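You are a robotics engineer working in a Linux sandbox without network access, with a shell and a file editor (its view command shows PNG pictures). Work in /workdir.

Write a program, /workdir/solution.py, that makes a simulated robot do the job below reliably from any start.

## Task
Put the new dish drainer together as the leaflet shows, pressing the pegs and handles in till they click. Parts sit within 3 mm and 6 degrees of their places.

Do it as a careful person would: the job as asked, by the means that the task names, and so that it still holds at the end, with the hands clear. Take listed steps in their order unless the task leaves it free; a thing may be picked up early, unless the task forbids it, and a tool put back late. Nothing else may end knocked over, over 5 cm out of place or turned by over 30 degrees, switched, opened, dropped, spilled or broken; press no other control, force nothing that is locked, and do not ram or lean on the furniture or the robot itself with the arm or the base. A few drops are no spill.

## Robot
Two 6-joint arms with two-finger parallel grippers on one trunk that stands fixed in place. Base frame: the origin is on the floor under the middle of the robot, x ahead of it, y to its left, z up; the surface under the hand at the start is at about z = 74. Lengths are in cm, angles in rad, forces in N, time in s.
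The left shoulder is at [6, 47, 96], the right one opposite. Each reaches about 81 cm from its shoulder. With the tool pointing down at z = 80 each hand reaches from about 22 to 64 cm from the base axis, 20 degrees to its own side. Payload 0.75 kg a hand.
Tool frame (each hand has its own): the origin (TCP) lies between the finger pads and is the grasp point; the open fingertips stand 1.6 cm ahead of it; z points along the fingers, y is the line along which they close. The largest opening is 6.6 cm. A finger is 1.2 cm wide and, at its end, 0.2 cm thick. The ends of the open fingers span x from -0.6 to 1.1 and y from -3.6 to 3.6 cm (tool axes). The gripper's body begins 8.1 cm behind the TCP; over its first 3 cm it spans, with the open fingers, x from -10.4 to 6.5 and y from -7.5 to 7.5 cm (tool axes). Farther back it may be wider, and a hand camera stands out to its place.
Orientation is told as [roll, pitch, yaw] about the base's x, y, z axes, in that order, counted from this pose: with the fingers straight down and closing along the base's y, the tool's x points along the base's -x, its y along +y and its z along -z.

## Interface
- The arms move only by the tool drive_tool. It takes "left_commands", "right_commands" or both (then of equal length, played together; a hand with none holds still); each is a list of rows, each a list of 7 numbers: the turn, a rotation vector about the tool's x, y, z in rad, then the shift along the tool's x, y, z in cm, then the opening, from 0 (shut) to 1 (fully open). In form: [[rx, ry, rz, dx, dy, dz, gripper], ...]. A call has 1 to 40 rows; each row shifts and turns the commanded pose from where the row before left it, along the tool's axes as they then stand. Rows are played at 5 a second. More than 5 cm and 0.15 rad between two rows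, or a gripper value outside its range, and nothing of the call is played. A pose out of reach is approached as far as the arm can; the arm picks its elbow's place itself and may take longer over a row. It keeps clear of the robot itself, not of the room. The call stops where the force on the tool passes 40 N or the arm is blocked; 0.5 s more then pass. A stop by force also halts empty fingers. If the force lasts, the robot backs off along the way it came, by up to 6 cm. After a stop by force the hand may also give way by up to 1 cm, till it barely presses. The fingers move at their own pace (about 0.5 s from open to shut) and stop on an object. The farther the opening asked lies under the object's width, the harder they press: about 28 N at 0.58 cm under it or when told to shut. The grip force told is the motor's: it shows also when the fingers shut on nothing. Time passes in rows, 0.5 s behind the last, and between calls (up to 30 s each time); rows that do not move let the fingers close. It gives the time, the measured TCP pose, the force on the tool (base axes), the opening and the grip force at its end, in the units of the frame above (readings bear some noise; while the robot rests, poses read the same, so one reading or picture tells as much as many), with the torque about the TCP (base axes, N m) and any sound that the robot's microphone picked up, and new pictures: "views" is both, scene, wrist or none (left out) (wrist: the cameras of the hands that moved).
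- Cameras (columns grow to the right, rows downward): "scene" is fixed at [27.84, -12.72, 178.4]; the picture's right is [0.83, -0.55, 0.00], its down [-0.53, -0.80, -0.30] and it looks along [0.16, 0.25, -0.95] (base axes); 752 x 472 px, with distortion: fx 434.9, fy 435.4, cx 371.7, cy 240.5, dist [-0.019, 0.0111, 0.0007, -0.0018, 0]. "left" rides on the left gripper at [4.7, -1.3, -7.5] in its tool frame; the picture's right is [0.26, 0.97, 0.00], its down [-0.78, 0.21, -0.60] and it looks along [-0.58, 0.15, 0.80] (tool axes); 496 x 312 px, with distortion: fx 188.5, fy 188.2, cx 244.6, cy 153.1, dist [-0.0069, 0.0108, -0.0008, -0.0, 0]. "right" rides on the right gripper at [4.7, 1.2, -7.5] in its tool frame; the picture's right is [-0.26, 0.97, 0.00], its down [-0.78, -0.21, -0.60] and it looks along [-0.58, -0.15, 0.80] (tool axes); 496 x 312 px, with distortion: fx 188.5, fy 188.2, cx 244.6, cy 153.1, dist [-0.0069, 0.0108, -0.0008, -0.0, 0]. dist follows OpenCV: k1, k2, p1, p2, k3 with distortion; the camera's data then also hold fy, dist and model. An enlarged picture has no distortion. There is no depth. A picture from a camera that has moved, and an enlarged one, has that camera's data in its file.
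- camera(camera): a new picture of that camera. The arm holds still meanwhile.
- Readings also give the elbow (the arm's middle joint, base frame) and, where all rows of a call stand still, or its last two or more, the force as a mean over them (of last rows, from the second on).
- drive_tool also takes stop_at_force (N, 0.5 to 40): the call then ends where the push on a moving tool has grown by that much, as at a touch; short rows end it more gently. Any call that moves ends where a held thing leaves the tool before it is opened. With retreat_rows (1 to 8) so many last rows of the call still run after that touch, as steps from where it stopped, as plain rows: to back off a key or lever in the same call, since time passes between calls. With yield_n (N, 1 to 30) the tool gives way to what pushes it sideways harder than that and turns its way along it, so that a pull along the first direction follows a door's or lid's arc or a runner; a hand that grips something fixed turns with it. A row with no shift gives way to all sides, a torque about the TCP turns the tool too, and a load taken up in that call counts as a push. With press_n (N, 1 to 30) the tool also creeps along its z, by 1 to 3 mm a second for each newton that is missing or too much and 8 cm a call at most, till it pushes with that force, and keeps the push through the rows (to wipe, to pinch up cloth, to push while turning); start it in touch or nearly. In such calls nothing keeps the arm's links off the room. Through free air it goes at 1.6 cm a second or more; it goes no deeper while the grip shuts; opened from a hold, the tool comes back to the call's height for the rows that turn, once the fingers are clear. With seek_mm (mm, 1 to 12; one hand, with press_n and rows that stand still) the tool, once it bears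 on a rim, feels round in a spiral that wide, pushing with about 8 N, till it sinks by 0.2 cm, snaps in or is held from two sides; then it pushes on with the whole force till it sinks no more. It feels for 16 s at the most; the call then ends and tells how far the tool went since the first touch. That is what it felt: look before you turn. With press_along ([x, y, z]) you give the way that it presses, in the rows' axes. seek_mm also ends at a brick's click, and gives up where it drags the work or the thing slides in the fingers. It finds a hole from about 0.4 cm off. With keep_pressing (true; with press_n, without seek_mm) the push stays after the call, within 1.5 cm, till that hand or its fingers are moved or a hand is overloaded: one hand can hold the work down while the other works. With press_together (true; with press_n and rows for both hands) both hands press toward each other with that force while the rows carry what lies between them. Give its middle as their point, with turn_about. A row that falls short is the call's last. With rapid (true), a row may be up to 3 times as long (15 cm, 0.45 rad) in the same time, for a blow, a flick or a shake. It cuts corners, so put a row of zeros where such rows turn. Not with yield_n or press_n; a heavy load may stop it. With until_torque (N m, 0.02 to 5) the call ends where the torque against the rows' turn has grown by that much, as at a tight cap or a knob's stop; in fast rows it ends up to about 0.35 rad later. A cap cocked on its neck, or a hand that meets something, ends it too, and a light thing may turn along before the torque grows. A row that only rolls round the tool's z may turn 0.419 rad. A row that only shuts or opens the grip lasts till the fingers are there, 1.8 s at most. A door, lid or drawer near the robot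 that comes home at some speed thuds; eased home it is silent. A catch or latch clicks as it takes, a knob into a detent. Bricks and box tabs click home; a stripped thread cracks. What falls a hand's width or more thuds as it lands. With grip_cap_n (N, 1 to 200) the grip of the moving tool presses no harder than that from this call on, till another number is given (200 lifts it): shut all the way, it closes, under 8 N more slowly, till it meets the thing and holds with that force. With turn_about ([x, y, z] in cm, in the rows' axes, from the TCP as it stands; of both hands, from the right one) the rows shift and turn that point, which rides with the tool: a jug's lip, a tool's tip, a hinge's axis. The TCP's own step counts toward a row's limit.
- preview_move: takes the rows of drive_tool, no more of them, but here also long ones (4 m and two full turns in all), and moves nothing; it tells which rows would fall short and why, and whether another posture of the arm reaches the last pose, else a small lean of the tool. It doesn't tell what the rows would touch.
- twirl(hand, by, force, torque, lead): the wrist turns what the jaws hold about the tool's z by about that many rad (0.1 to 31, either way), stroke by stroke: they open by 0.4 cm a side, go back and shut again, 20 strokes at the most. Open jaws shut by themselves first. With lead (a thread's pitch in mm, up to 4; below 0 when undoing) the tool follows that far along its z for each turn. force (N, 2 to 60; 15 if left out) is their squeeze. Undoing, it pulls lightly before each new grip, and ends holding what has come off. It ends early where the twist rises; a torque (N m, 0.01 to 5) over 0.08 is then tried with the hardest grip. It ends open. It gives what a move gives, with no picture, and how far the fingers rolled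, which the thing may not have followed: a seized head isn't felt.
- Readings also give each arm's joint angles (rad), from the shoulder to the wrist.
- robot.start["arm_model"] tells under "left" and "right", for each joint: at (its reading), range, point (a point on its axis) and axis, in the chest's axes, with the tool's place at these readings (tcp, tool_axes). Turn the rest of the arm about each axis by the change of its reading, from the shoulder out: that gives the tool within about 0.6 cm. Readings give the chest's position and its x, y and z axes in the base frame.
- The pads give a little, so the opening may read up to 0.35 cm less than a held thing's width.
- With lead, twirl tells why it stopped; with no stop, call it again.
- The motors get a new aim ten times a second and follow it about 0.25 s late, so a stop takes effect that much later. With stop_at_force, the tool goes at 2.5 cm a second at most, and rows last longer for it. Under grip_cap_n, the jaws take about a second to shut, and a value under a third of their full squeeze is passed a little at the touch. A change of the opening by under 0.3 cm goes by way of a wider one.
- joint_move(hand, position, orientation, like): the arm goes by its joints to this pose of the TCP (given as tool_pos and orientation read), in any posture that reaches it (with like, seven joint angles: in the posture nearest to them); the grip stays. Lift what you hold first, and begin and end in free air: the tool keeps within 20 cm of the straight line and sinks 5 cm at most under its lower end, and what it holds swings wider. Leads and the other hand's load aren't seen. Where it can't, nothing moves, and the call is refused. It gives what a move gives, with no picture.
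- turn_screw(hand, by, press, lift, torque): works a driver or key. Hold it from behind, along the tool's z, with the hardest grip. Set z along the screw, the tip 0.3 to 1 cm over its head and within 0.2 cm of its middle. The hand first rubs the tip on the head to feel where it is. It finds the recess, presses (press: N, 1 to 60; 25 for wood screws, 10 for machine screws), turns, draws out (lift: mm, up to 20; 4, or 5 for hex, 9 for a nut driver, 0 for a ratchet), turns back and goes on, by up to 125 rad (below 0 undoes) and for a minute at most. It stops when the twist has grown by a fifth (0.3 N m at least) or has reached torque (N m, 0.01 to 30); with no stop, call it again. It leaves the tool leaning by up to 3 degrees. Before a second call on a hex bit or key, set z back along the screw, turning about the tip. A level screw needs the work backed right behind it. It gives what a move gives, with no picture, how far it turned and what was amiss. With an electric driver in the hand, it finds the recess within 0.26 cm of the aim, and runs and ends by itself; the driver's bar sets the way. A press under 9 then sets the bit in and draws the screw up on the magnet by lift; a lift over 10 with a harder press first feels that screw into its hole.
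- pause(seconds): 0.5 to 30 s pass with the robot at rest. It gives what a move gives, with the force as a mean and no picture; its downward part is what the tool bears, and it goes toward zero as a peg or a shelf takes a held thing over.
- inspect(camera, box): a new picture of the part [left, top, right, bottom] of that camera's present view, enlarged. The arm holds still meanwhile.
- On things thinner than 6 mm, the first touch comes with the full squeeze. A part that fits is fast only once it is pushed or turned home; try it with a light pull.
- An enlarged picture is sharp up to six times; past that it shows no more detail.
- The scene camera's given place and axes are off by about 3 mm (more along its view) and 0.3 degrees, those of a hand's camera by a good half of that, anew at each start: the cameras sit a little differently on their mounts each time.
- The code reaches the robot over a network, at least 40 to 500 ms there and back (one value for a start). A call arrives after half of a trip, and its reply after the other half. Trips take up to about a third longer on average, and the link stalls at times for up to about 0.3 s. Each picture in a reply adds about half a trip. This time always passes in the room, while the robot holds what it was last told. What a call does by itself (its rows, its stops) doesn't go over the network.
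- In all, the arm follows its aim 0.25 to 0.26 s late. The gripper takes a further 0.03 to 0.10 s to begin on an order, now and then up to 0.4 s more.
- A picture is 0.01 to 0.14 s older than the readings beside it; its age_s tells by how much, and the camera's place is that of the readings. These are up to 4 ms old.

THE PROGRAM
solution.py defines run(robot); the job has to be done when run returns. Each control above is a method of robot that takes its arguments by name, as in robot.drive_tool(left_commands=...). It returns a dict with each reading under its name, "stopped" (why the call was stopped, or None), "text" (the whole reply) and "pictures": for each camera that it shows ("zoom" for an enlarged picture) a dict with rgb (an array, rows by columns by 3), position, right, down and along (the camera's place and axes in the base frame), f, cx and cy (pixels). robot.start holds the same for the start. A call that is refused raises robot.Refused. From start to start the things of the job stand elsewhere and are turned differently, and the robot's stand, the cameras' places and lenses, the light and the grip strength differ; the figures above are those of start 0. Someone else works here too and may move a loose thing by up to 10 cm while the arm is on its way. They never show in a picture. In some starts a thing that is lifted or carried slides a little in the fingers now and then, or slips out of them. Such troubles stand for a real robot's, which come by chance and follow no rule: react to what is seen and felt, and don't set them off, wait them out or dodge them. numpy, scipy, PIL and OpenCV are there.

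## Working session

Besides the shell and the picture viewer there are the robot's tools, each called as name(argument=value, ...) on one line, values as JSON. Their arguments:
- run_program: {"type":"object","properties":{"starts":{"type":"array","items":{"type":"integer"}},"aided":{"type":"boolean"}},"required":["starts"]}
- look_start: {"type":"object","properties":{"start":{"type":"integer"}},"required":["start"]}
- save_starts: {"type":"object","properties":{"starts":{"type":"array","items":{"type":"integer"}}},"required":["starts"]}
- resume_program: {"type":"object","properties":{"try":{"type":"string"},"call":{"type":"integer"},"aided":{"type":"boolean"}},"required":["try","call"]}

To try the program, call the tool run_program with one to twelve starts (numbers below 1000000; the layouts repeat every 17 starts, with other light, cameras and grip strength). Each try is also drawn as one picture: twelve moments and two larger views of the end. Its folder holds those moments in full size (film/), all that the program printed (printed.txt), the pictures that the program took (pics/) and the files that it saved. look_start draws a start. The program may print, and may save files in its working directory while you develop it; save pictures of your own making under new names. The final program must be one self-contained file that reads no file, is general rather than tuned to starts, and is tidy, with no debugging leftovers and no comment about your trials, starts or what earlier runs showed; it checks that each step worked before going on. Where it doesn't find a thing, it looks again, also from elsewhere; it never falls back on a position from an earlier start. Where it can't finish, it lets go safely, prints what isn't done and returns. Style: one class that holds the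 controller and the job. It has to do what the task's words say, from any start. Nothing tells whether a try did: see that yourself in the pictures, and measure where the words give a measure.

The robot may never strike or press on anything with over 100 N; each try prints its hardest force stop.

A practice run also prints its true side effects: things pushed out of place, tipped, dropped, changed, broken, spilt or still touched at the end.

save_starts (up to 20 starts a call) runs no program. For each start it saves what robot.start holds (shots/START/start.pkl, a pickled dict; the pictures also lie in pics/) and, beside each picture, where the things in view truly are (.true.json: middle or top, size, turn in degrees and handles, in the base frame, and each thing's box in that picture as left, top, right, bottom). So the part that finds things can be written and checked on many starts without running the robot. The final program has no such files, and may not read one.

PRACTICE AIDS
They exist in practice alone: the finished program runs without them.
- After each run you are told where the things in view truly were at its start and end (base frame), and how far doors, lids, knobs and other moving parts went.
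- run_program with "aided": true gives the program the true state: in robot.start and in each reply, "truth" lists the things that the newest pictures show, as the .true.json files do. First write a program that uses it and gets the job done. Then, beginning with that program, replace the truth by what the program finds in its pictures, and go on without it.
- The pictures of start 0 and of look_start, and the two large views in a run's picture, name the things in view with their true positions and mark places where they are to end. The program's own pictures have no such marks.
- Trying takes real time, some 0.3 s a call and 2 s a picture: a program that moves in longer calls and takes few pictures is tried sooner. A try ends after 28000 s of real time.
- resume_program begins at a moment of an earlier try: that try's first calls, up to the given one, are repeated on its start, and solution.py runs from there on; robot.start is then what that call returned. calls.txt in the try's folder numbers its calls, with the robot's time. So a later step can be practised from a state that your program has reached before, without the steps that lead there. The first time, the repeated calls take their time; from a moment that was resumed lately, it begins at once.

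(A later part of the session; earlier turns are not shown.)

```bash
cd /workdir; cat dev/d_arm.py dev/g_dev.py
```

```text
# ---------------------------------------------------------------- the arms

SHOULDER = dict(left=np.array([6.0, 47.0, 96.0]), right=np.array([6.0, -47.0, 96.0]))
UPPER_ARM, FOREARM, HAND, STRETCHED = 30.6, 30.0, 20.0, 59.6
FULL_OPENING = 6.6
STIFFNESS = np.array([90, 240, 230, 25, 80, 10])  # N m per rad
# The robot keeps this hull of the hand (tool axes) out of its own body, which ends at this x and this z.
HULL = np.vstack([grid([-1.8, 1.8], [-4.2, 4.2], [1.6]), grid([-3, 3], [-6.2, 6.2], [-2.5, -6]), grid([-3, 6.8], [-6.2, 6.2], [-8.3])])
BODY_ENDS = np.array([[18.3], [84.4]])


def wrist_of(hand, T):
    """The wrist's place from the shoulder, for one tool pose or an array of them."""
    return T[..., :3, 3] - HAND * T[..., :3, 2] - SHOULDER[hand]


def joints_of(hand, T):
    """Joint angles (first axis) that give the tool this pose, with the elbow up; the arm is stretched where it is too far."""
    x, y, z = np.moveaxis(wrist_of(hand, T), -1, 0)
    far = np.minimum(np.sqrt(x * x + y * y + z * z), STRETCHED)
    bend = np.arccos((far ** 2 - UPPER_ARM ** 2 - FOREARM ** 2) / (2 * UPPER_ARM * FOREARM))
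    waist = np.arctan2(y, x)
    lift = np.arctan2(np.hypot(x, y), z) - np.arctan2(FOREARM * np.sin(bend), UPPER_ARM + FOREARM * np.cos(bend))
    c, s, down, out = (a[..., None] for a in (np.cos(waist), np.sin(waist), np.cos(lift + bend), np.sin(lift + bend)))
    ahead, aside = c * T[..., 0, :3] + s * T[..., 1, :3], c * T[..., 1, :3] - s * T[..., 0, :3]
    under, along = down * ahead - out * T[..., 2, :3], out * ahead + down * T[..., 2, :3]
    return np.array([waist, lift, bend, np.arctan2(aside[..., 2], under[..., 2]), np.arccos(np.clip(along[..., 2], -1, 1)),
                     np.arctan2(along[..., 1], -along[..., 0])])


def strain(hand, T, margin=0.0):
    """A cost that is below 1 where the arm reaches the pose with room to spare."""
    q = joints_of(hand, T)
    far = np.linalg.norm(wrist_of(hand, T), axis=-1) + margin
    shares = [(far - 54) / 5, (30 - far) / 4, (abs(q[5]) - 2.3) / 0.5, (abs(q[3]) - 0.9) / 0.5, (0.8 - q[4]) / 0.4, (q[4] - 1.85) / 0.25]
    return np.max(shares, axis=0).clip(0) ** 4


def body_gap(T):
    """How far the hand stays from the robot's body, for one tool pose or an array of them."""
    return (T[..., ::2, :3] @ HULL.T + T[..., ::2, 3:] - BODY_ENDS).max(-2).min(-1)


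def pose_of(hand, q):
    """The tool's pose at these joint angles."""
    return (flat(*SHOULDER[hand], q[0]) @ pose(turn=(0, q[1], 0)) @ pose((0, 0, UPPER_ARM), (0, q[2], 0))
            @ flat(0, 0, FOREARM, q[3]) @ pose(turn=(0, q[4], 0)) @ flat(0, 0, HAND, q[5]))


def joint_rates(hand, q):
    """The tool's step (rows) for a turn of each joint (columns)."""
    T = pose_of(hand, q)
    return np.column_stack([step_between(T, pose_of(hand, q + nudge)) for nudge in np.eye(6) * 1e-5]) / 1e-5


def play(q):
    """How far each joint's aim must lead before the joint follows, in rad. The shoulder's grows with its load."""
    out = UPPER_ARM * math.sin(q[1]) + FOREARM * math.sin(q[1] + q[2])
    return np.array([0.003, 0.00026 * max(out, 25), 0.006, 0.004, 0.0035, 0.0035])


def tool_pose(place, orientation):
    T = pose(place)
    T[:3, :3] = Rotation.from_euler("xyz", orientation).as_matrix()
    return T @ TOOL_DOWN


def bearing(hand, T):
    x, y, _ = T[:3, 3] - SHOULDER[hand]
    return math.atan2(y, x)


def line(hand, A, B, pace):
    """Poses from A (left out) straight to B, turning the way that the wrist can."""
    ends = []
    for T in (A, B):
        angles = Rotation.from_matrix((T @ TOOL_DOWN)[:3, :3]).as_euler("xyz")
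        angles[2] = bearing(hand, T) + wrap(angles[2] - bearing(hand, T))
        ends.append(np.r_[T[:3, 3], angles])
    way = ends[1] - ends[0]
    count = max(1, math.ceil(np.linalg.norm(way[:3]) / pace), math.ceil(np.linalg.norm(way[3:]) / (0.03 * pace)))
    return [tool_pose(*np.split(ends[0] + way * k / count, 2)) for k in range(1, count + 1)]


def rows_through(aims, opening):
    """The rows of drive_tool that lead from the first aim through the others."""
    rows = []
    for A, B in zip(aims, aims[1:]):
        step = inverse(A) @ B
        count = max(1, math.ceil(np.linalg.norm(step[:3, 3]) / 4.9), math.ceil(np.linalg.norm(turn_of(step)) / 0.145))
        turn, shift = turn_of(step) / count, step[:3, 3] / count
        for k in range(count):
            rows.append([*turn.tolist(), *(shift @ pose(turn=k * turn)[:3, :3]).tolist(), min(1.0, max(0.0, opening / FULL_OPENING))])
    return rows


def hide_arm(view, hand, tool, elbow):
    """Marks the pixels of the scene camera's view that this arm covers."""
    joints = [(SHOULDER[hand] - 12 * UP, 11), (SHOULDER[hand], 5.5), (elbow, 6.8), (carry(tool, -HAND * UP), 5),
              (carry(tool, (-2.5, 0, -11)), 9.5), (tool[:3, 3], 3.5)]
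    circle = ring(1, 1, 1, 0.4)[1] @ view.T[:3, :3].T
    for pair in zip(joints, joints[1:]):
        paint_hull(view.hidden, project(view, np.vstack([np.add(centre, radius * circle) for centre, radius in pair]))[0])


def hand_gaps(points, opening):
    """How far points (tool axes) lie outside the fingers, their roots, their rail, the camera and the gripper's body."""
    x, y, z = np.moveaxis(points, -1, 0)
    out, back, wide = np.abs(y) - opening / 2, 1.6 - z, np.abs(x - 0.25)
    pieces = [(-back, -out, 0.93 * (out - 0.2 - 0.39 * back), 0.95 * (wide - 0.6 - 0.34 * back), wide - 2.7, out - 4.4),
              (z + 4.1, wide - 2.7, -out, out - 4.4),
              (z + 6.5, wide - 3.0, np.abs(y) - 7.5),
              (z + 6.4, np.abs(x - 4.7) - 2.0, np.abs(y) - 3.4),
              (z + 8.1, x - 6.5, -10.4 - x, np.abs(y) - 7.5)]
    return np.array([np.max(piece, axis=0) for piece in pieces])


def clearance(tool, opening, balls):
    """The gap between the hand and the nearest of these balls (centre, radius)."""
    near = balls[np.abs(balls[:, :3] - tool[:3, 3]).max(1) < 18]
    return float((hand_gaps((near[:, :3] - tool[:3, 3]) @ tool[:3, :3], opening) - near[:, 3]).min(initial=9))


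import pickle
np.set_printoptions(precision=2, suppress=True, linewidth=200)
LOG = open("log.txt", "w"); VIEWS = []
NCALL = [0]; DUMP = [None]; TRUTH = [None]
def _note(self, *a, view=None, reply=None):
    if reply is not None:
        NCALL[0] += 1
        if reply.get('truth'): TRUTH[0] = reply['truth']
        if 'zoom' in reply.get('pictures', {}) and 'heard' not in reply['text']: return
        odd = [l for l in reply['text'].split('\n') if not l.startswith(('time', 'left_', 'right_', 'chest', 'left joints', 'right joints', 'stops so far')) and l.strip()]
        if odd: print('   TEXT', ' / '.join(odd)[:300], file=LOG, flush=True)
        return
    def f(x):
        if isinstance(x, np.ndarray) and x.shape == (6,): return "[%.2f %.2f %.2f | %.1f %.1f %.1f]" % (*x[:3], *np.degrees(x[3:]))
        if isinstance(x, float): return "%.2f" % x
        if isinstance(x, tuple): return "(" + " ".join(map(f, x)) + ")"
        return str(x)
    tag = ""
    if view is not None:
        tag = "#%d" % len(VIEWS); VIEWS.append(1)
        raw = view.rgb.astype(np.uint8)[:, :, ::-1]
        im = cv2.resize(raw, None, fx=2, fy=2, interpolation=cv2.INTER_LINEAR)
        for px, n, way, w in view.drawn:
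            for p, nn, aa, b in zip(px, n, way, w):
                q = (p + 0.5) * 2 - 0.5; t = nn[::-1] * [1, -1] * 1.2
                cv2.line(im, tuple(np.rint((q - t) * 8).astype(int)), tuple(np.rint((q + t) * 8).astype(int)), (0, 255, 0) if b > 0.2 and abs(aa) < 1.2 else (255, 0, 255), 1, cv2.LINE_AA, 3)
        cv2.putText(im, tag + " " + str(a[0]), (5, im.shape[0] - 8), 0, 0.8, (0, 255, 255), 2)
        cv2.imwrite("v%03d.jpg" % (len(VIEWS) - 1), im)
    print("%.0f/%d" % (self.state["time"], NCALL[0]), *map(f, a), tag, file=LOG, flush=True)
DrainerJob.note = _note
_mv = make_view
def make_view(p):
    v = _mv(p); v.drawn = []; return v
_reg = register
def register(view, *a, **k):
    n = len(view.fits); T0 = view.T.copy(); out = _reg(view, *a, **k)
    if DUMP[0] and hasattr(view, 'tool'):
        pickle.dump(dict(png=cv2.imencode('.png', view.rgb.astype(np.uint8))[1], T=T0, f=view.f, centre=view.centre, hidden=cv2.imencode('.png', view.hidden)[1], fingers=view.fingers,
                         tool=view.tool, read=view.read, args=a[:4], wide=len(a) > 4 and a[4] is not None, out=out, call=NCALL[0], truth=TRUTH[0]), DUMP[0]); DUMP[0].flush()
    for rows, E in view.fits[n:]:
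        if len(rows): view.drawn.append(match_edges(view, rows, E, 2.5))
    return out
KIND = {'drainer base': 'base', 'tall plate hoop': 'tall', 'low plate hoop': 'low', 'cutlery cup': 'cup', 'tumbler peg': 'peg', 'drainer handle': 'handle'}
def true_things(truth):
    return [(KIND[t['name']], flat(*t['centre'][:2], t['foot_top_z'][0], np.radians(t['yaw'] + (90 if KIND[t['name']] in ('tall', 'low', 'handle') else 0)))) for t in truth if t['name'] in KIND]
def true_survey(job):
    W = true_things(job.robot.camera(camera='scene')['truth'])
    job.dishes['base'] = [T for k, T in W if k == 'base'][0]
    H = [T for k, T in W if k in ('tall', 'low')]; P = [T for k, T in W if k == 'peg']; G = [T for k, T in W if k == 'handle']
    job.dishes['hoop_tray'] = flat(*np.mean([T[:2, 3] for T in H], 0), 74, wrap(yaw_of(H[0]), np.pi))
    job.dishes['peg_tray'] = flat(*np.mean([T[:2, 3] for T in P], 0), 74, wrap(yaw_of(G[0]), np.pi)) @ pose((10.5, 0, 0))
    for p, T in zip(job.parts[-2:], [T for k, T in W if k == 'cup']): p.at = T
def _truth(self, part, place):
    tr = self.state.get('truth')
    if not tr: return ''
    out = ''
    b = [t for t in tr if t['name'] == 'drainer base']
    if b:
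        self._tb = flat(*b[0]['centre'][:2], 74, np.radians(b[0]['yaw']))
    if part is not None:
        S = getattr(self, '_tb', self.dishes['base']) @ inverse(self.dishes['base']) @ place
        c = [t for t in tr if KIND.get(t['name']) == part.kind]
        if c:
            t = min(c, key=lambda t: np.linalg.norm(np.array(t['centre'][:2]) - S[:2, 3]))
            out = 'TRUE d %s z %.1f yaw %.0f tilt %s' % ((np.array(t['centre'][:2]) - S[:2, 3]) @ S[:2, :2], t['centre'][2] - t['size'][2] / 2 - 74.4, np.degrees(wrap(np.radians(t['yaw']) - yaw_of(S), np.pi / 2)), t['tilt'])
    if b: out += ' base %s %s' % (b[0]['centre'][:2], b[0]['yaw'])
    return out
DrainerJob.truth = _truth
def _verdict(self):
    tr = self.robot.camera(camera='scene').get('truth')
    if not tr: return ''
    b = [t for t in tr if t['name'] == 'drainer base'][0]; B = flat(*b['centre'][:2], 74, np.radians(b['yaw'])); bad = []
    for seat in SEATS:
        S = B @ seat_pose(seat); c = [t for t in tr if KIND.get(t['name']) == seat[0]]
        if not c: bad.append(seat); continue
        t = min(c, key=lambda t: np.linalg.norm(np.array(t['centre'][:2]) - S[:2, 3]))
        d = np.linalg.norm(np.array(t['centre'][:2]) - S[:2, 3]); z = t['centre'][2] - t['size'][2] / 2 - 74.4
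        if d > 0.35 or z > 0.3 or t['tilt'] > 4: bad.append((seat[0], round(d, 2), round(z, 2), t['tilt']))
    return 'VERDICT ' + (str(bad) if bad else 'ok')
DrainerJob.verdict = _verdict
```

```bash
cd /workdir; cat dev/e_zplan.py; ls runs | tail -30
```

```text
# ---------------------------------------------------------------- grasps

# Per kind: height of the grip on the part, its width there, the opening to come with and the one to let go with.
GRIP = dict(tall=(8.95, 0.7, 2.8, 1.3), low=(6.15, 0.7, 2.8, 1.2), handle=(6.0, 0.9, 3.0, 1.6), peg=(7.2, 1.2, 3.4, 2.4), cup=(7.4, 5.2, 6.6, 6.1))
# Parts travel this far above their seats.
CARRY = 10.9


def grasps(kind):
    """Tool poses in the part's frame by style and turn, and a cost for each style. The tool leans with its camera's side down."""
    count = dict(peg=12, cup=4).get(kind, 2)
    styles = grid([0, 0.2, 0.36, 0.5, 0.64][kind == "handle":], [0, -0.12, 0.12] if kind in ("tall", "low") else [0])
    poses = [[flat(0, 0, GRIP[kind][0], 2 * math.pi * k / count) @ pose((0 if kind == "peg" else -2.4 * lean, 0, 0), (roll, 0, 0))
              @ pose(turn=(0, -lean, 0)) @ TOOL_DOWN @ pose((-0.25, 0, -0.7)) for k in range(count)] for lean, roll in styles]
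    return np.array(poses), 0.5 * styles[:, 0] + 12 * styles[:, 0] ** 4 + np.abs(styles[:, 1])


GRASPS = {kind: grasps(kind) for kind in GRIP}

# The base is moved by a grip across its rim and the wall of an empty socket: place, turn and width of such grips.
RIM_GRIPS = [(x, -8.875, 0, 5.25) for x in (-10.8, -3.6, 3.6, 10.8)] + [(x, 0, QUARTER, 2.8) for x in (-15.6, 15.6)] + [(9.5, 10.665, 0, 1.67)]
# For each way to hold the base: the tool's pose in the base's frame, the width and the lean.
HOLDS = [(flat(x, y, 0.75, turn + flip) @ pose((0, 0, 0.6 * lean), (0, -lean, 0)) @ TOOL_DOWN @ pose((-0.25, 0, -1.6)), width, lean)
         for x, y, turn, width in RIM_GRIPS for flip in (0, math.pi) for lean in (0, 0.35)]


def seat_pose(seat):
    _, x, y, turn = seat
    return flat(x, y, FLOOR_Z, turn)


def balls_of(things):
    """Balls (centre, radius) that cover the upper parts of these things (kind, pose)."""
    return np.vstack([np.zeros((0, 4))] + [np.column_stack([carry(T, SHAPES[kind].balls[:, :3]), SHAPES[kind].balls[:, 3]]) for kind, T in things])


def crowding(tools, opening, balls):
    """For each of the tool's poses, a cost for the hand's coming near the balls."""
    gaps = np.reshape([clearance(T, opening, balls) for T in tools.reshape(-1, 4, 4)], tools.shape[:-2])
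    return (np.maximum(1.2 - gaps, 0) / 0.9) ** 2 + 20 * (gaps < 0)


# ---------------------------------------------------------------- where the base should stand

SHIFT_STEP, TURN_STEP, TURNS = 1.25, math.pi / 24, 48
NEVER = 1e4


def over_table(poses, points):
    """Where points of a level frame lie (pose, point, x and y) at each of its poses."""
    return np.tensordot(poses[:, :2, [0, 1, 3]], np.column_stack([points[:, :2], np.ones(len(points))]), (2, 1)).transpose(0, 2, 1)


def at_cells(image, points):
    """A map's values under the points."""
    i = np.clip((points[..., 0] - MAP_X[0]) / CELL + 0.5, 0, len(MAP_X) - 1).astype(int)
    j = np.clip((points[..., 1] - MAP_Y[0]) / CELL + 0.5, 0, len(MAP_Y) - 1).astype(int)
    return image[i, j]


def gaps_to(T, half, radius):
    """How far each cell of the map lies outside a rounded rectangle."""
    out = np.abs(carry(inverse(T), grid(MAP_X, MAP_Y, [0]))[:, :2]) - half + radius
    return (np.linalg.norm(out.clip(0), axis=1) + out.max(1).clip(None, 0) - radius).reshape(len(MAP_X), -1)


def height_map(balls, trays):
    """For each cell, the height that the hand has to stay above."""
    heights = np.zeros((len(MAP_X), len(MAP_Y)), np.float32)
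    for T in trays:
        heights[gaps_to(T, (14.5, 11.5), 1.8) < 0.2] = TABLE_Z + 1.5
    for x, y, z, radius in balls[np.argsort(balls[:, 2])]:
        centre = round((y - MAP_Y[0]) / CELL), round((x - MAP_X[0]) / CELL)
        cv2.circle(heights, centre, round((radius + 1.3) / CELL), z + radius + 0.8, -1)
    return heights


def bumps(bases, tool, opening, heights):
    """At which poses of the base the hand, at this pose in the base's frame, comes under the heights."""
    out = opening / 2
    points = carry(tool, np.vstack([grid([0.25], [-out - 0.3, out + 0.3], [1.5]), grid([-1.3, 1.8], [-out - 1.3, out + 1.3], [-1.3]),
                                    grid([-2.4, 0, 2.9], [-out - 4.4, -out - 2, out + 2, out + 4.4], [-4.1]),
                                    grid([-2.7, 3.2], span(7.5, 2.5), [-6.5]), grid([6.7], span(3.4, 2.2), [-6.4]), grid([6.5], span(7.5, 2.5), [-8.1])]))
    points = points[TABLE_Z + points[:, 2] < heights.max()]
    return (TABLE_Z + points[:, 2] < at_cells(heights, over_table(bases, points))).any(1)


def base_lattice(base, trays, gaps, bounds, cups, edge):
    """The poses that the base can take: poses, the present one's number, pairs of neighbours, the cost of each such move and of each pose.

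    gaps, bounds and cups: maps of the distances to what it should not touch, to what it must stay out of, and to the cups.
    It costs most to brush a tray on a way toward that tray's middle, for the base would take it along.
    """
    xs, ys = base[0, 3] + span(30, SHIFT_STEP), base[1, 3] + span(30, SHIFT_STEP)
    xs = xs[(xs >= min(edge + 9, base[0, 3])) & (xs <= max(edge + 30, base[0, 3]))]
    cells = grid(xs, ys, yaw_of(base) + TURN_STEP * np.arange(TURNS))
    poses = np.tile(np.eye(4), (len(cells), 1, 1))
    poses[:, :3, :3] = Rotation.from_rotvec(cells[:, 2:] * UP).as_matrix()
    poses[:, :3, 3] = cells * [1, 1, 0] + TABLE_Z * UP
    outlines = over_table(poses, ring(17, 11.5, 1.65, 1.5)[0])
    gap, bound = at_cells(gaps, outlines).min(1), at_cells(bounds, outlines).min(1)
    here = np.argmin(np.abs(poses - base).sum((1, 2)))
    free = bound >= min(0, bound[here])
    number = np.where(free, np.cumsum(free) - 1, -1).reshape(len(xs), len(ys), TURNS)
    overhang = np.maximum(edge - outlines[free, :, 0].min(1), 0)
    unease = 0.1 * np.maximum(0.8 - gap[free], 0) + 0.002 * overhang ** 2
    toll = 1 + np.maximum(1.2 - gap[free], 0) ** 2 + 1.5 * (at_cells(cups, outlines[free]).min(1) < 2) + 0.015 * overhang ** 2
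    padded, pairs, costs = np.pad(number, ((1, 1), (1, 1), (0, 0)), constant_values=-1), [], []
    for i, j, k in np.delete(grid(*[[-1, 0, 1]] * 3), 13, axis=0):
        other = np.roll(padded, (i, j, k), (0, 1, 2))[1:-1, 1:-1]
        both = (number >= 0) & (other >= 0)
        pairs.append(np.column_stack([number[both], other[both]]))
        costs.append(0.012 * math.hypot(SHIFT_STEP * i, SHIFT_STEP * j, 14 * TURN_STEP * k) * toll[pairs[-1]].sum(1))
    pairs, costs, outlines = np.vstack(pairs), np.concatenate(costs), outlines[free]
    for T in trays:
        near, far = at_cells(gaps_to(T, (14.5, 11.5), 1.8), outlines), np.linalg.norm(outlines - T[:2, 3], axis=2)
        point = near.argmin(1)[pairs[:, 1]]
        costs += 0.7 * np.maximum(1.4 - near[pairs[:, 1], point], 0) * np.maximum(far[pairs[:, 0], point] - far[pairs[:, 1], point], 0)
    return SimpleNamespace(poses=poses[free], here=number.ravel()[here], pairs=pairs, costs=costs, unease=unease, overhang=overhang)


def hold_graph(lattice, heights, effort):
    """Nodes: each pose of the base, free and then in each hold that a hand can have on it. Links: taking hold, letting go and dragging."""
    count = len(lattice.poses)
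    holds, states, links = [(None, -1)], [np.arange(count)], []
    for hand in SHOULDER:
        for k, (G, width, lean) in enumerate(HOLDS):
            cost = effort(hand, lattice.poses @ G, 0, 1.0)
            able = np.flatnonzero(cost < 1)
            able = able[~bumps(lattice.poses[able], G, width, heights)]
            node = np.full(count, -1)
            node[able] = sum(map(len, states)) + np.arange(len(able))
            ends = able[~bumps(lattice.poses[able], G, width + 1.3, heights)]
            ends_cost = 0.7 + lean + cost[ends]
            pairs = node[lattice.pairs]
            both = (pairs >= 0).all(1)
            links += [np.column_stack([a, b, ends_cost, np.full(len(ends), k)]) for a, b in ((ends, node[ends]), (node[ends], ends))]
            links.append(np.column_stack([pairs[both], lattice.costs[both] * (1 + cost[lattice.pairs[both, 0]]), np.full(both.sum(), k)]))
            holds += [(hand, k)]
            states.append(able)
    return SimpleNamespace(links=np.vstack(links), state=np.concatenate(states), hold=np.repeat(np.arange(len(holds)), list(map(len, states))), holds=holds)


def after_drags(graph, costs, filled):
    """The least cost of each pose if the base may first be dragged, with these seats filled; and the node from which each node is reached."""
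    balls = balls_of([(seat[0], seat_pose(seat)) for seat in filled])
    usable = np.array([clearance(G, width + 1.3, balls) > 0.6 and all(math.dist(seat[1:3], G[:2, 3]) > 3 for seat in filled) for G, width, _ in HOLDS])
    a, b, cost, _ = graph.links[usable[graph.links[:, 3].astype(int)]].T
    source, known, cost = len(graph.state), np.flatnonzero(costs < NEVER), cost * (1 + len(filled) / 14)
    matrix = csr_matrix((np.r_[cost, costs[known] + 1], (np.r_[a, np.full(len(known), source)], np.r_[b, known])), (source + 1,) * 2)
    least, before = dijkstra(matrix, indices=source, return_predecessors=True)
    return least[: len(costs)] - 1, before


def cheapest_course(lattice, graph, steps, filled, seating, reluctance):
    """The drags and seatings that finish the job.

    steps: for each, the orders of (seat, part) that it may be done in. seating gives the cost of one for each pose of the base.
    reluctance: what it costs more to begin with a drag.
    """
    elsewhere = np.arange(len(lattice.poses)) != lattice.here
    costs, history = np.where(elsewhere, np.inf, 0), []
    for orders in steps:
        first, tried = after_drags(graph, costs, filled), []
        if not history:
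            first[0][elsewhere] += reluctance
        for order in orders:
            done, trail = list(filled), []
            for seat, part in order:
                if not trail:
                    mine, before = first
                elif seat[0] in ("tall", "low"):
                    before = None
                else:
                    mine, before = after_drags(graph, mine, done)
                mine = mine + seating(seat, part, done)
                done.append(seat)
                trail.append((seat, part, before))
            tried.append((mine, trail))
        costs, filled = np.min([mine for mine, _ in tried], axis=0), done
        history.append(tried)
    costs = costs + 0.3 * np.maximum(lattice.overhang - 1, 0)
    node, course = int(np.argmin(costs)), []
    total = costs[node]
    for tried in history[::-1] if total < NEVER else []:
        for seat, part, before in min(tried, key=lambda option: option[0][node])[1][::-1]:
            course.append(SimpleNamespace(seat=seat, part=part, path=[]))
            while before is not None and before[node] < len(graph.state):
                held, node = graph.hold[node], before[node]
                if graph.hold[node] and not held:
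                    hand, k = graph.holds[graph.hold[node]]
                    course.append(SimpleNamespace(seat=None, hand=hand, hold=HOLDS[k], path=[]))
                if graph.hold[node]:
                    course[-1].path.insert(0, lattice.poses[graph.state[node]])
    return course[::-1], total
022_start37
023_start37
024_start37
024_start48
024_start50
025_start37
025_start50
026_start37
027_start37
027_start40
027_start42
027_start48
027_start50
027_start52
027_start54
027_start56
028_start37
028_start50
029_start38
029_start40
029_start41
029_start42
029_start43
029_start44
029_start46
029_start48
029_start51
029_start52
029_start53
029_start56
```

```bash
cd /workdir; cat dev/lg.sh dev/seg.py dev/st2.py; grep -n -B14 -A12 "pop" runs/029_start41/log.txt | cut -c1-190 | head -90
```

```text
# lg.sh run from to [pattern to drop]
awk -F'[/ ]' -v a=$2 -v b=$3 '{if ($1 ~ /^[0-9]+$/) t=$1; if (t>=a && t<=b) print}' /workdir/runs/$1/log.txt | grep -v -e "${4:-settle}" | sed 's/ base \[.*\] [-0-9.]*//; s/  */ /g' | cut -c1-${W:-170}
import sys,re,glob
# seg.py kind pattern [max lines]
for f in sorted(glob.glob(sys.argv[2]+'/log.txt')):
    on=False;n=0
    for l in open(f):
        if ' FIT ' in l: on=('('+sys.argv[1]) in l; n=0
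        if on and re.search(sys.argv[4] if len(sys.argv)>4 else r'FIT|over|down|touch|push|seated|RESULT|CHECK|TROUBLE|TEXT',l):
            n+=1
            if n<=int(sys.argv[3]): print((f.split('/')[1][4:]+' ' if n==1 else '  ')+re.sub(r' +',' ',re.sub(r' base \[.*?\] [-0-9.]*|TRUE ','',l.strip())))
import re,sys,glob,numpy as np,collections
np.set_printoptions(precision=2,suppress=True,linewidth=200)
D=collections.defaultdict(list)
def v6(l): 
    m=re.search(r'\[([^\[\]]*?)\|(.*?)\]',l); return np.array((m[1]+m[2]).split(),float)
for f in sorted(sum([glob.glob(a+'/log.txt') for a in sys.argv[1:]],[])):
    cur=None; ns=0
    for l in open(f):
        w=l.split()
        if len(w)<2: continue
        if w[1]=='FIT': cur=dict(kind=w[2][1:],pts=set(),att=0,f=f,t=w[0],tilt=0); D[cur['kind']].append(cur)
        if cur is None: continue
        if w[1]=='over': cur['att']+=1; cur.setdefault('over',v6(l))
        if w[1]=='down': cur.setdefault('down',v6(l))
        if w[1]=='touch': cur['pts'].add((cur['att'],l[l.index('['):l.index(']')]))
        m=re.search(r'tilt (\d+)',l)
        if m and w[1] in('touch','push'): cur['tilt']=max(cur['tilt'],int(m[1]))
        if w[1]=='push': cur['F']=int(w[2])
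        if w[1]=='CHECK': cur['end']=int(m[1]) if m else -1
for k,L in D.items():
    L=[c for c in L if 'down' in c]
    o=np.array([c['over'][:3] for c in L]); d=np.array([c['down'][:3] for c in L])
    print(k,len(L),'over rms',np.sqrt((o[:,:2]**2).mean(0)),'z',o[:,2].mean().round(2),o[:,2].std().round(2),'down rms',np.sqrt((d[:,:2]**2).mean(0)),'max',np.abs(d[:,:2]).max(0))
    print('   points',[len(c['pts']) for c in L]); print('   attempts',[c['att'] for c in L if c['att']>1],'maxtilt',[c['tilt'] for c in L]); print('   end tilt',[c.get('end') for c in L])
    if k in('peg','handle'): print('   F',[c.get('F',0) for c in L])
317-674/326 settle [ 0.02  0.08 -0.27] 
318-674/327 held 0.43 [-0.05 0.06 0.01 | -0.4 -0.2 1.0] 0.70 [-0.77 0.06 -0.13 | -0.4 -8.1 0.5] 
319-674/327 hand base 0.55 [0.72 -0.45 -0.16 | -3.9 -0.3 2.3] #75
320-674/327 over 1 [-0.14 -0.08 1.37 | -0.5 0.4 -0.2] TRUE d [-0.14 -0.03] z 1.5 yaw -1 tilt 1 base [38.4, 14.5] -97.0 
321-677/328 down [-0.11 0.01 0.68 | 0.1 -0.1 0.1] TRUE d [-0.14 -0.03] z 0.8 yaw 0 tilt 1 base [38.4, 14.5] -97.0 
322-678/329 touch [-0.12  0.  ] [-0.19 -0.13 0.24 | -0.2 0.1 -0.3] TRUE d [-0.24 -0.04] z 0.3 yaw 0 tilt 1 base [38.4, 14.5] -97.0 
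323-678/330 held 0.47 [-0.08 0.13 0.00 | -1.1 -0.2 0.9] 0.80 [-0.92 0.14 -0.06 | -1.2 -9.8 0.3] 
324-678/330 hand base 0.56 [0.60 -0.42 -0.16 | -3.8 -1.4 2.0] #76
325-678/330 touching [-0.08 -0.02 0.18 | 1.6 -2.0 -0.2] TRUE d [-0.24 -0.04] z 0.3 yaw 0 tilt 1 base [38.4, 14.5] -97.0 
326-   TEXT heard: snap
327-682/331 push 6 [-0.19 -0.12 -0.13 | -0.2 0.0 0.1] TRUE d [-0.14 -0.03] z 0.0 yaw 0 tilt 0 base [38.4, 14.5] -97.0 
328-684/332 eased [-0.18 -0.07 -0.13 | -0.0 0.2 0.1] TRUE d [-0.14 -0.03] z 0.0 yaw 0 tilt 0 base [38.4, 14.5] -97.0 
329-686/333 eased [-0.17 -0.09 -0.13 | -0.2 0.1 0.1] TRUE d [-0.14 -0.03] z 0.0 yaw 0 tilt 0 base [38.4, 14.5] -97.0 
330-686/333 RESULT handle 1 
331:   TEXT heard: pop
332-691/336 hand base 0.64 [0.73 -0.40 -0.13 | -4.4 -0.0 1.6] #77
333-691/336 CHECK handle 0.83 [-0.00 -0.01 -0.00 | -0.1 -0.3 0.1] 0.83 TRUE d [-0.14 -0.03] z 0.0 yaw 0 tilt 0 base [38.4, 14.5] -97.0 #78
334-694/338 hand base 0.64 [0.78 -0.30 0.03 | -4.7 -0.6 1.9] #79
335-696/340 hand base 0.70 [0.83 -0.34 0.03 | -4.2 -0.3 2.3] #80
336-696/340 part 0.82 [0.00 -0.01 -0.00 | -0.2 -0.4 0.1] 
337-699/341 settle [ 0.15 -0.05  0.14] 
338-701/342 settle [ 0.02 -0.07  0.13] 
339-703/343 grip 0.85 32.80 
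340-708/346 held 0.41 [0.14 0.03 0.07 | 0.0 0.5 0.7] 0.42 [0.13 0.03 0.06 | 0.0 -0.8 0.5] 
341-708/346 hand base 0.42 [0.68 -0.59 -0.74 | -2.8 -1.8 0.8] #81
342-708/346 TROUBLE the base is not where it was 
343-714/348 survey base 0.31 [38.93 14.46] -96.99 
```

```bash
cd /workdir; grep -c "pop" runs/02[789]*/log.txt; python dev/st2.py 'runs/029*'; ls runs/029_start41; head -5 runs/029_start41/calls.txt | cut -c1-250
```

```text
runs/027_start37/log.txt:1
runs/027_start40/log.txt:1
runs/027_start42/log.txt:0
runs/027_start48/log.txt:0
runs/027_start50/log.txt:1
runs/027_start52/log.txt:0
runs/027_start54/log.txt:0
runs/027_start56/log.txt:0
runs/028_start37/log.txt:0
runs/028_start50/log.txt:0
runs/029_start38/log.txt:0
runs/029_start40/log.txt:0
runs/029_start41/log.txt:1
runs/029_start42/log.txt:0
runs/029_start43/log.txt:0
runs/029_start44/log.txt:2
runs/029_start46/log.txt:0
runs/029_start48/log.txt:0
runs/029_start51/log.txt:0
runs/029_start52/log.txt:0
runs/029_start53/log.txt:0
runs/029_start56/log.txt:0
tall 36 over rms [0.07 0.06] z 1.71 0.09 down rms [0.09 0.09] max [0.21 0.18]
   points [1, 1, 1, 2, 1, 1, 4, 8, 9, 1, 1, 1, 1, 2, 1, 1, 1, 2, 1, 1, 1, 1, 1, 1, 1, 1, 2, 1, 3, 16, 1, 1, 1, 1, 1, 32]
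   attempts [2, 3, 4, 7] maxtilt [1, 1, 1, 2, 1, 1, 1, 8, 8, 1, 2, 0, 1, 2, 1, 0, 1, 3, 0, 0, 0, 1, 1, 1, 1, 1, 2, 1, 2, 8, 0, 1, 2, 0, 1, 8]
   end tilt [0, 0, 0, 0, 0, 0, 0, 0, 0, 0, 0, 0, 0, 0, 0, 0, 0, 0, 0, 0, 0, 0, 0, 0, 0, 0, 0, 0, 0, None, 0, 0, 0, 0, 0, 0]
low 34 over rms [0.07 0.07] z 1.72 0.13 down rms [0.13 0.1 ] max [0.37 0.23]
   points [1, 1, 4, 1, 1, 1, 1, 1, 1, 1, 2, 2, 1, 1, 2, 1, 1, 8, 1, 1, 1, 1, 1, 3, 1, 1, 51, 1, 1, 2, 2, 1, 1, 1]
   attempts [4, 2, 3, 9] maxtilt [1, 1, 7, 1, 0, 0, 1, 1, 1, 0, 1, 2, 1, 0, 1, 2, 1, 9, 1, 1, 2, 1, 2, 7, 1, 1, 8, 0, 3, 2, 2, 2, 1, 1]
   end tilt [0, 0, 0, 0, 0, 0, 0, 0, 0, 0, 0, 0, 0, 0, 0, 0, 0, 0, 0, 0, 0, 0, 0, 0, 0, 0, None, 0, 0, 0, 0, 0, 0, 0]
cup 22 over rms [0.06 0.07] z 1.73 0.12 down rms [0.1  0.14] max [0.22 0.29]
   points [7, 5, 1, 1, 3, 1, 1, 1, 1, 1, 1, 1, 1, 1, 1, 1, 1, 3, 1, 1, 3, 1]
   attempts [] maxtilt [1, 1, 2, 0, 1, 1, 1, 0, 1, 1, 1, 1, 1, 1, 1, 0, 0, 1, 1, 1, 1, 1]
   end tilt [0, 0, 0, 0, 0, 0, 0, 0, 0, 0, 0, 0, 0, 0, 0, 0, 0, 0, 0, 0, 0, 0]
handle 21 over rms [0.08 0.07] z 1.74 0.16 down rms [0.13 0.11] max [0.25 0.4 ]
   points [7, 1, 1, 1, 7, 2, 1, 1, 1, 2, 14, 2, 1, 1, 1, 1, 1, 1, 1, 1, 1]
   attempts [7, 7, 2, 2, 14, 2] maxtilt [12, 1, 2, 1, 70, 8, 1, 2, 2, 121, 88, 4, 2, 2, 2, 2, 1, 1, 2, 5, 2]
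   end tilt [0, 0, 0, 0, 0, 2, 0, 0, 0, None, 0, 0, 0, 0, 0, 0, 0, 0, 0, 0, 0]
   F [6, 6, 6, 6, 6, 12, 6, 6, 6, 12, 8, 6, 6, 9, 9, 6, 6, 6, 6, 12, 6]
peg 31 over rms [0.08 0.05] z 1.68 0.12 down rms [0.14 0.12] max [0.35 0.38]
   points [2, 1, 1, 1, 1, 1, 1, 1, 1, 1, 1, 1, 1, 1, 1, 1, 1, 1, 1, 1, 1, 1, 1, 1, 1, 1, 1, 1, 1, 1, 1]
   attempts [] maxtilt [3, 2, 3, 2, 1, 1, 3, 3, 2, 2, 2, 2, 2, 2, 3, 3, 4, 2, 1, 3, 2, 4, 5, 2, 3, 4, 4, 1, 3, 1, 1]
   end tilt [3, 1, 1, 1, 1, 1, 1, 1, 2, 1, 1, 0, 2, 1, 2, 0, 1, 1, 1, 2, 1, 2, 2, 1, 1, 1, 1, 1, 1, 0, 1]
   F [9, 9, 9, 9, 12, 12, 9, 9, 9, 12, 9, 9, 9, 9, 9, 9, 12, 9, 9, 12, 9, 9, 9, 9, 9, 12, 9, 9, 9, 9, 9]
calls.txt
film
film.png
log.txt
pics
printed.txt
solution.py
v000.jpg
v001.jpg
v002.jpg
v003.jpg
v004.jpg
v005.jpg
v006.jpg
v007.jpg
v008.jpg
v009.jpg
v010.jpg
v011.jpg
v012.jpg
v013.jpg
v014.jpg
v015.jpg
v016.jpg
v017.jpg
v018.jpg
v019.jpg
v020.jpg
v021.jpg
v022.jpg
v023.jpg
v024.jpg
v025.jpg
v026.jpg
v027.jpg
v028.jpg
v029.jpg
v030.jpg
v031.jpg
v032.jpg
v033.jpg
v034.jpg
v035.jpg
v036.jpg
v037.jpg
v038.jpg
v039.jpg
v040.jpg
v041.jpg
v042.jpg
v043.jpg
v044.jpg
v045.jpg
v046.jpg
v047.jpg
v048.jpg
v049.jpg
v050.jpg
v051.jpg
v052.jpg
v053.jpg
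v054.jpg
v055.jpg
v056.jpg
v057.jpg
v058.jpg
v059.jpg
v060.jpg
v061.jpg
v062.jpg
v063.jpg
v064.jpg
v065.jpg
v066.jpg
v067.jpg
v068.jpg
v069.jpg
v070.jpg
v071.jpg
v072.jpg
v073.jpg
v074.jpg
v075.jpg
v076.jpg
v077.jpg
v078.jpg
v079.jpg
v080.jpg
v081.jpg
v082.jpg
v083.jpg
v084.jpg
v085.jpg
v086.jpg
v087.jpg
v088.jpg
v089.jpg
v090.jpg
v091.jpg
v092.jpg
v093.jpg
v094.jpg
v095.jpg
v096.jpg
v097.jpg
v098.jpg
v099.jpg
v100.jpg
v101.jpg
v102.jpg
v103.jpg
v104.jpg
v105.jpg
v106.jpg
v107.jpg
v108.jpg
v109.jpg
v110.jpg
v111.jpg
v112.jpg
v113.jpg
v114.jpg
v115.jpg
v116.jpg
v117.jpg
v118.jpg
v119.jpg
v120.jpg
v121.jpg
v122.jpg
v123.jpg
v124.jpg
v125.jpg
v126.jpg
v127.jpg
v128.jpg
v129.jpg
v130.jpg
v131.jpg
v132.jpg
v133.jpg
v134.jpg
v135.jpg
v136.jpg
v137.jpg
v138.jpg
v139.jpg
v140.jpg
v141.jpg
v142.jpg
v143.jpg
v144.jpg
v145.jpg
v146.jpg
v147.jpg
v148.jpg
v149.jpg
v150.jpg
v151.jpg
v152.jpg
1 0.2 s inspect
2 0.6 s inspect
3 6.1 s drive_tool
4 11.4 s drive_tool
5 11.5 s inspect
```

```bash
cd /workdir; for d in 029_start44 027_start37 027_start40 027_start50; do echo == $d; grep -n -B9 -A9 "heard: pop" runs/$d/log.txt | grep -v settle | sed 's/ base \[.*\] [-0-9.]*//' | cut -c1-150 | head -44; done; sed -n 329,338p runs/029_start41/calls.txt; grep FIT runs/029_start41/log.txt | tail -5
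```

```text
== 029_start44
267-558/276 touch [0. 0.] [-0.23 -0.14 0.35 | -0.4 0.6 -0.2] TRUE d [-0.07 -0.1 ] z 0.5 yaw 0 tilt 0 
268-558/277 held 0.80 [-0.12 0.02 0.04 | -0.2 -1.0 0.1] 0.85 [-0.19 0.02 0.06 | -0.2 -2.7 0.2] 
269-558/277 hand base 0.69 [-0.93 -0.34 -0.19 | -1.4 2.5 -1.4] #68
270-558/277 touching [-0.05 -0.13 0.28 | -1.6 -1.1 -0.1] TRUE d [-0.07 -0.1 ] z 0.5 yaw 0 tilt 0 
271-   TEXT heard: snap
272-561/278 push 6 [-0.25 -0.33 -0.16 | -0.4 0.7 -0.4] TRUE d [-0.07 -0.1 ] z 0.0 yaw 0 tilt 2 
273-564/279 eased [-0.16 -0.07 -0.17 | -0.2 0.4 -0.3] TRUE d [-0.07 -0.  ] z 0.0 yaw 0 tilt 0 
274-566/280 eased [-0.15 -0.08 -0.17 | -0.4 0.1 -0.4] TRUE d [-0.07 -0.  ] z 0.0 yaw 0 tilt 0 
275-566/280 RESULT handle 0 
276:   TEXT heard: pop
277-570/283 hand base 0.68 [-0.88 -0.43 -0.14 | 1.1 2.3 -0.8] #69
278-570/283 CHECK handle 0.82 [-0.00 -0.03 0.00 | -0.3 -0.4 0.0] 0.83 TRUE d [-0.07 -0.  ] z 0.0 yaw 0 tilt 0 #70
279-572/285 hand base 0.67 [-0.84 -0.54 -0.11 | 1.0 2.8 -1.1] #71
280-575/287 hand base 0.77 [-0.87 -0.58 -0.23 | 0.5 2.4 -1.1] #72
281-575/287 part 0.86 [0.00 -0.01 -0.00 | -0.1 -0.2 0.1] 
284-582/290 grip 0.87 27.30 
285-   TEXT heard: snap
286:   TEXT heard: pop, thud
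287-587/293 held 0.27 [0.20 0.01 0.05 | 0.1 0.8 0.8] 0.36 [-1.10 -0.34 1.11 | 2.5 -9.9 -0.0] 
288-587/293 hand base 0.47 [-0.45 -0.57 0.25 | 1.2 3.7 -1.8] #73
289-591/295 held 0.20 [-0.02 0.03 0.01 | 0.3 -0.1 0.2] 0.42 [-1.39 -0.65 1.00 | 5.2 -9.3 -1.3] 
290-591/295 hand base 0.30 [0.22 0.65 0.64 | 5.6 -1.0 0.5] #74
291-591/295 TROUBLE the base is not where it was 
292-600/298 survey base 0.66 [36.11 -1.  ] -88.87 
293-600/298 survey hoop_tray 0.63 [53.37 31.7 ] 1.95 
294-600/298 survey peg_tray 0.69 [ 51.19 -31.85] 0.15 
295-600/298 view #75
== 027_start37
54-168/61 hand base 0.62 [0.55 0.18 0.07 | -0.3 0.3 3.6] #11
55-168/61 touching [0.06 -0.02 0.28 | -0.4 -1.0 0.4] TRUE d [0.07 0.02] z 0.5 yaw 0 tilt 1 
56-   TEXT heard: snap
57-172/62 push 6 [-0.34 -0.08 -0.29 | -0.1 0.8 0.0] TRUE d [-0.13 -0.08] z 0.0 yaw 0 tilt 0 
58-174/63 eased [-0.14 -0.02 -0.31 | -0.0 0.4 -0.0] TRUE d [ 0.01 -0.06] z 0.0 yaw 0 tilt 0 
59-176/64 eased [-0.06 -0.00 -0.31 | 0.0 0.2 -0.0] TRUE d [-0.07  0.  ] z 0.0 yaw 0 tilt 0 
60-178/65 pull 0.01 [-0.07 -0.00 -0.29 | -0.0 0.2 -0.0] TRUE d [-0.07  0.  ] z 0.1 yaw 0 tilt 0
61-179/66 pull -1 [0.04 0.00 -0.02 | -0.0 0.2 -0.1] TRUE d [0.07 0.02] z 0.3 yaw 0 tilt 0
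62-181/67 pull -2 [0.15 0.03 0.10 | 0.1 0.1 -0.2] TRUE d [ 0.01 -0.06] z 0.4 yaw 0 tilt 1
63:   TEXT heard: pop
64-183/68 pull -3 [0.31 0.05 0.33 | 0.1 -0.3 0.2] TRUE d [ 0.09 -0.12] z 0.8 yaw 0 tilt 1
65-185/69 repush 3 [-0.21 -0.14 -0.17 | -0.2 0.7 0.2] TRUE d [-0.07  0.  ] z 0.1 yaw 0 tilt 1 
66-   TEXT heard: snap
67-187/70 repush 6 [-0.26 -0.07 -0.30 | -0.1 0.9 0.0] TRUE d [-0.07  0.  ] z 0.0 yaw 0 tilt 0 
68-190/71 RESULT handle 0 
69-194/74 hand base 0.60 [0.43 0.10 0.10 | -0.1 -0.0 3.8] #12
70-194/74 CHECK handle 0.79 [0.01 0.01 -0.10 | 0.1 -0.2 -0.2] TRUE d [ 0.01 -0.06] z 0.0 yaw 0 tilt 0 #13
71-194/74 FIT (handle 15.20 0 1.57) right 0.12 0.20 
72-200/76 hand peg_tray 0.65 [0.40 0.19 0.04 | -0.3 0.0 3.7] #14
== 027_start40
30-   TEXT heard: snap
31-61/24 push 6 [-0.55 0.13 -0.08 | 0.2 0.8 -0.2] TRUE d [0.02 0.04] z 0.0 yaw 0 tilt 0 
32-63/25 eased [-0.11 0.28 -0.04 | 0.4 -0.0 0.1] TRUE d [-0.14 -0.05] z 0.0 yaw 0 tilt 0 
33-65/26 eased [-0.13 0.24 -0.04 | 0.4 -0.0 0.1] TRUE d [-0.04 -0.04] z 0.0 yaw 0 tilt 0 
34-67/27 pull 0.01 [-0.14 0.22 -0.00 | 0.2 0.1 0.2] TRUE d [-0.04  0.06] z 0.0 yaw 0 tilt 0
35-69/28 pull -1 [-0.09 0.16 0.05 | 0.2 -0.0 0.2] TRUE d [-0.04 -0.04] z 0.1 yaw 0 tilt 0
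36-71/29 pull -2 [-0.05 0.19 0.13 | 0.2 -0.0 0.2] TRUE d [-0.14  0.05] z 0.2 yaw 0 tilt 0
37-72/30 pull -3 [0.13 0.18 0.24 | 0.1 -0.4 0.3] TRUE d [ 0.06 -0.03] z 0.3 yaw 0 tilt 0
38-74/31 pull -4 [0.12 0.17 0.30 | 0.2 -0.3 0.5] TRUE d [0.06 0.07] z 0.3 yaw 0 tilt 1
39:   TEXT heard: pop
40-76/32 pull -6 [0.68 0.57 1.66 | 0.9 -1.7 0.6] TRUE d [0.34 0.29] z 1.8 yaw 1 tilt 1
41-79/33 repush 3 [-0.20 0.07 1.24 | 0.1 0.6 -0.1] TRUE d [-0.43 -0.17] z 1.3 yaw 0 tilt 2 
42-82/34 repush 6 [-0.20 0.18 1.07 | 0.5 0.5 0.2] TRUE d [-0.44 -0.07] z 1.1 yaw 0 tilt 2 
43-84/35 repush 9 [0.19 -0.21 0.80 | 0.3 0.7 -0.4] TRUE d [-0.32 -0.26] z 0.8 yaw 0 tilt 8 
44-86/36 repush 12 [0.35 -0.41 0.64 | 0.2 0.5 -0.8] TRUE d [-0.22 -0.35] z 0.6 yaw -1 tilt 11 
45-88/37 RESULT handle 0 
46-93/40 hand base 0.63 [-0.02 0.20 -0.26 | -0.2 0.4 -3.6] #7
47-93/40 CHECK handle 0.82 [-0.03 0.03 0.05 | 0.4 0.4 0.9] TRUE d [-0.24  0.05] z 0.6 yaw 0 tilt 9 #8
48-93/40 ASIDE right 0.00 [29.57 -2.91] [ 44. -47.] 
== 027_start50
31-63/24 push 6 [-0.26 -0.15 -0.29 | -0.1 0.8 -0.0] TRUE d [0.07 0.09] z 0.0 yaw 0 tilt 0 
32-65/25 eased [-0.13 -0.05 -0.32 | 0.1 0.3 -0.1] TRUE d [ 0.07 -0.01] z 0.0 yaw 0 tilt 0 
33-67/26 eased [0.04 0.04 -0.28 | 0.2 -0.1 0.1] TRUE d [-0.1  -0.02] z 0.0 yaw 0 tilt 0 
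34-69/27 pull 0.01 [-0.04 -0.02 -0.30 | -0.1 0.1 -0.1] TRUE d [ 0.07 -0.01] z 0.0 yaw 0 tilt 0
35-70/28 pull -1 [0.05 0.03 -0.14 | -0.0 -0.2 0.0] TRUE d [-0.1  -0.02] z 0.2 yaw 0 tilt 0
36-72/29 pull -2 [0.11 0.11 0.08 | -0.0 -0.2 0.0] TRUE d [-0.09  0.08] z 0.4 yaw 0 tilt 1
37-74/30 pull -3 [0.16 0.12 0.16 | -0.0 -0.4 0.1] TRUE d [-0.09  0.08] z 0.5 yaw 0 tilt 1
38-76/31 pull -4 [0.20 0.09 0.36 | -0.1 -0.5 0.3] TRUE d [-0.09  0.08] z 0.8 yaw 0 tilt 1
39-78/32 pull -6 [0.28 0.19 0.90 | 0.1 -0.8 0.2] TRUE d [0.01 0.08] z 1.2 yaw 0 tilt 2
40:   TEXT heard: pop
41-80/33 repush 3 [-0.50 -0.16 0.26 | -0.2 0.7 -0.0] TRUE d [-0.03 -0.01] z 0.6 yaw 0 tilt 1 
42-   TEXT heard: snap
43-82/34 repush 6 [-0.27 -0.12 -0.30 | -0.1 0.6 -0.1] TRUE d [-0.03 -0.01] z 0.0 yaw 0 tilt 0 
44-84/35 RESULT handle 0 
45-90/38 hand base 0.61 [-0.27 -0.42 0.07 | 1.5 -0.5 -1.6] #7
46-90/38 CHECK handle 0.86 [-0.02 -0.00 0.04 | -0.2 -1.2 0.2] TRUE d [ 0.07 -0.01] z 0.0 yaw 0 tilt 0 #8
47-102/41 hand base 0.72 [0.23 0.07 0.10 | -2.8 3.0 4.8] #9
48-106/43 hand base 0.74 [0.16 0.33 -0.01 | -2.6 2.7 5.5] #10
329 678.5 s drive_tool
330 678.6 s inspect
331 682.5 s drive_tool
332 684.4 s drive_tool
333 686.3 s drive_tool
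334 687.7 s drive_tool
335 690.8 s drive_tool
336 690.9 s inspect
337 693.6 s drive_tool
338 693.8 s inspect
1154/524 FIT (handle -15.20 0 1.57) right 1.00 0.50 
1189/537 FIT (handle -15.20 0 1.57) right 1.10 0.36 
1219/548 FIT (handle -15.20 0 1.57) right 1.67 0.20 
1250/559 FIT (handle -15.20 0 1.57) right 1.70 0.50 
1280/570 FIT (handle -15.20 0 1.57) right 1.81 0.36 
```

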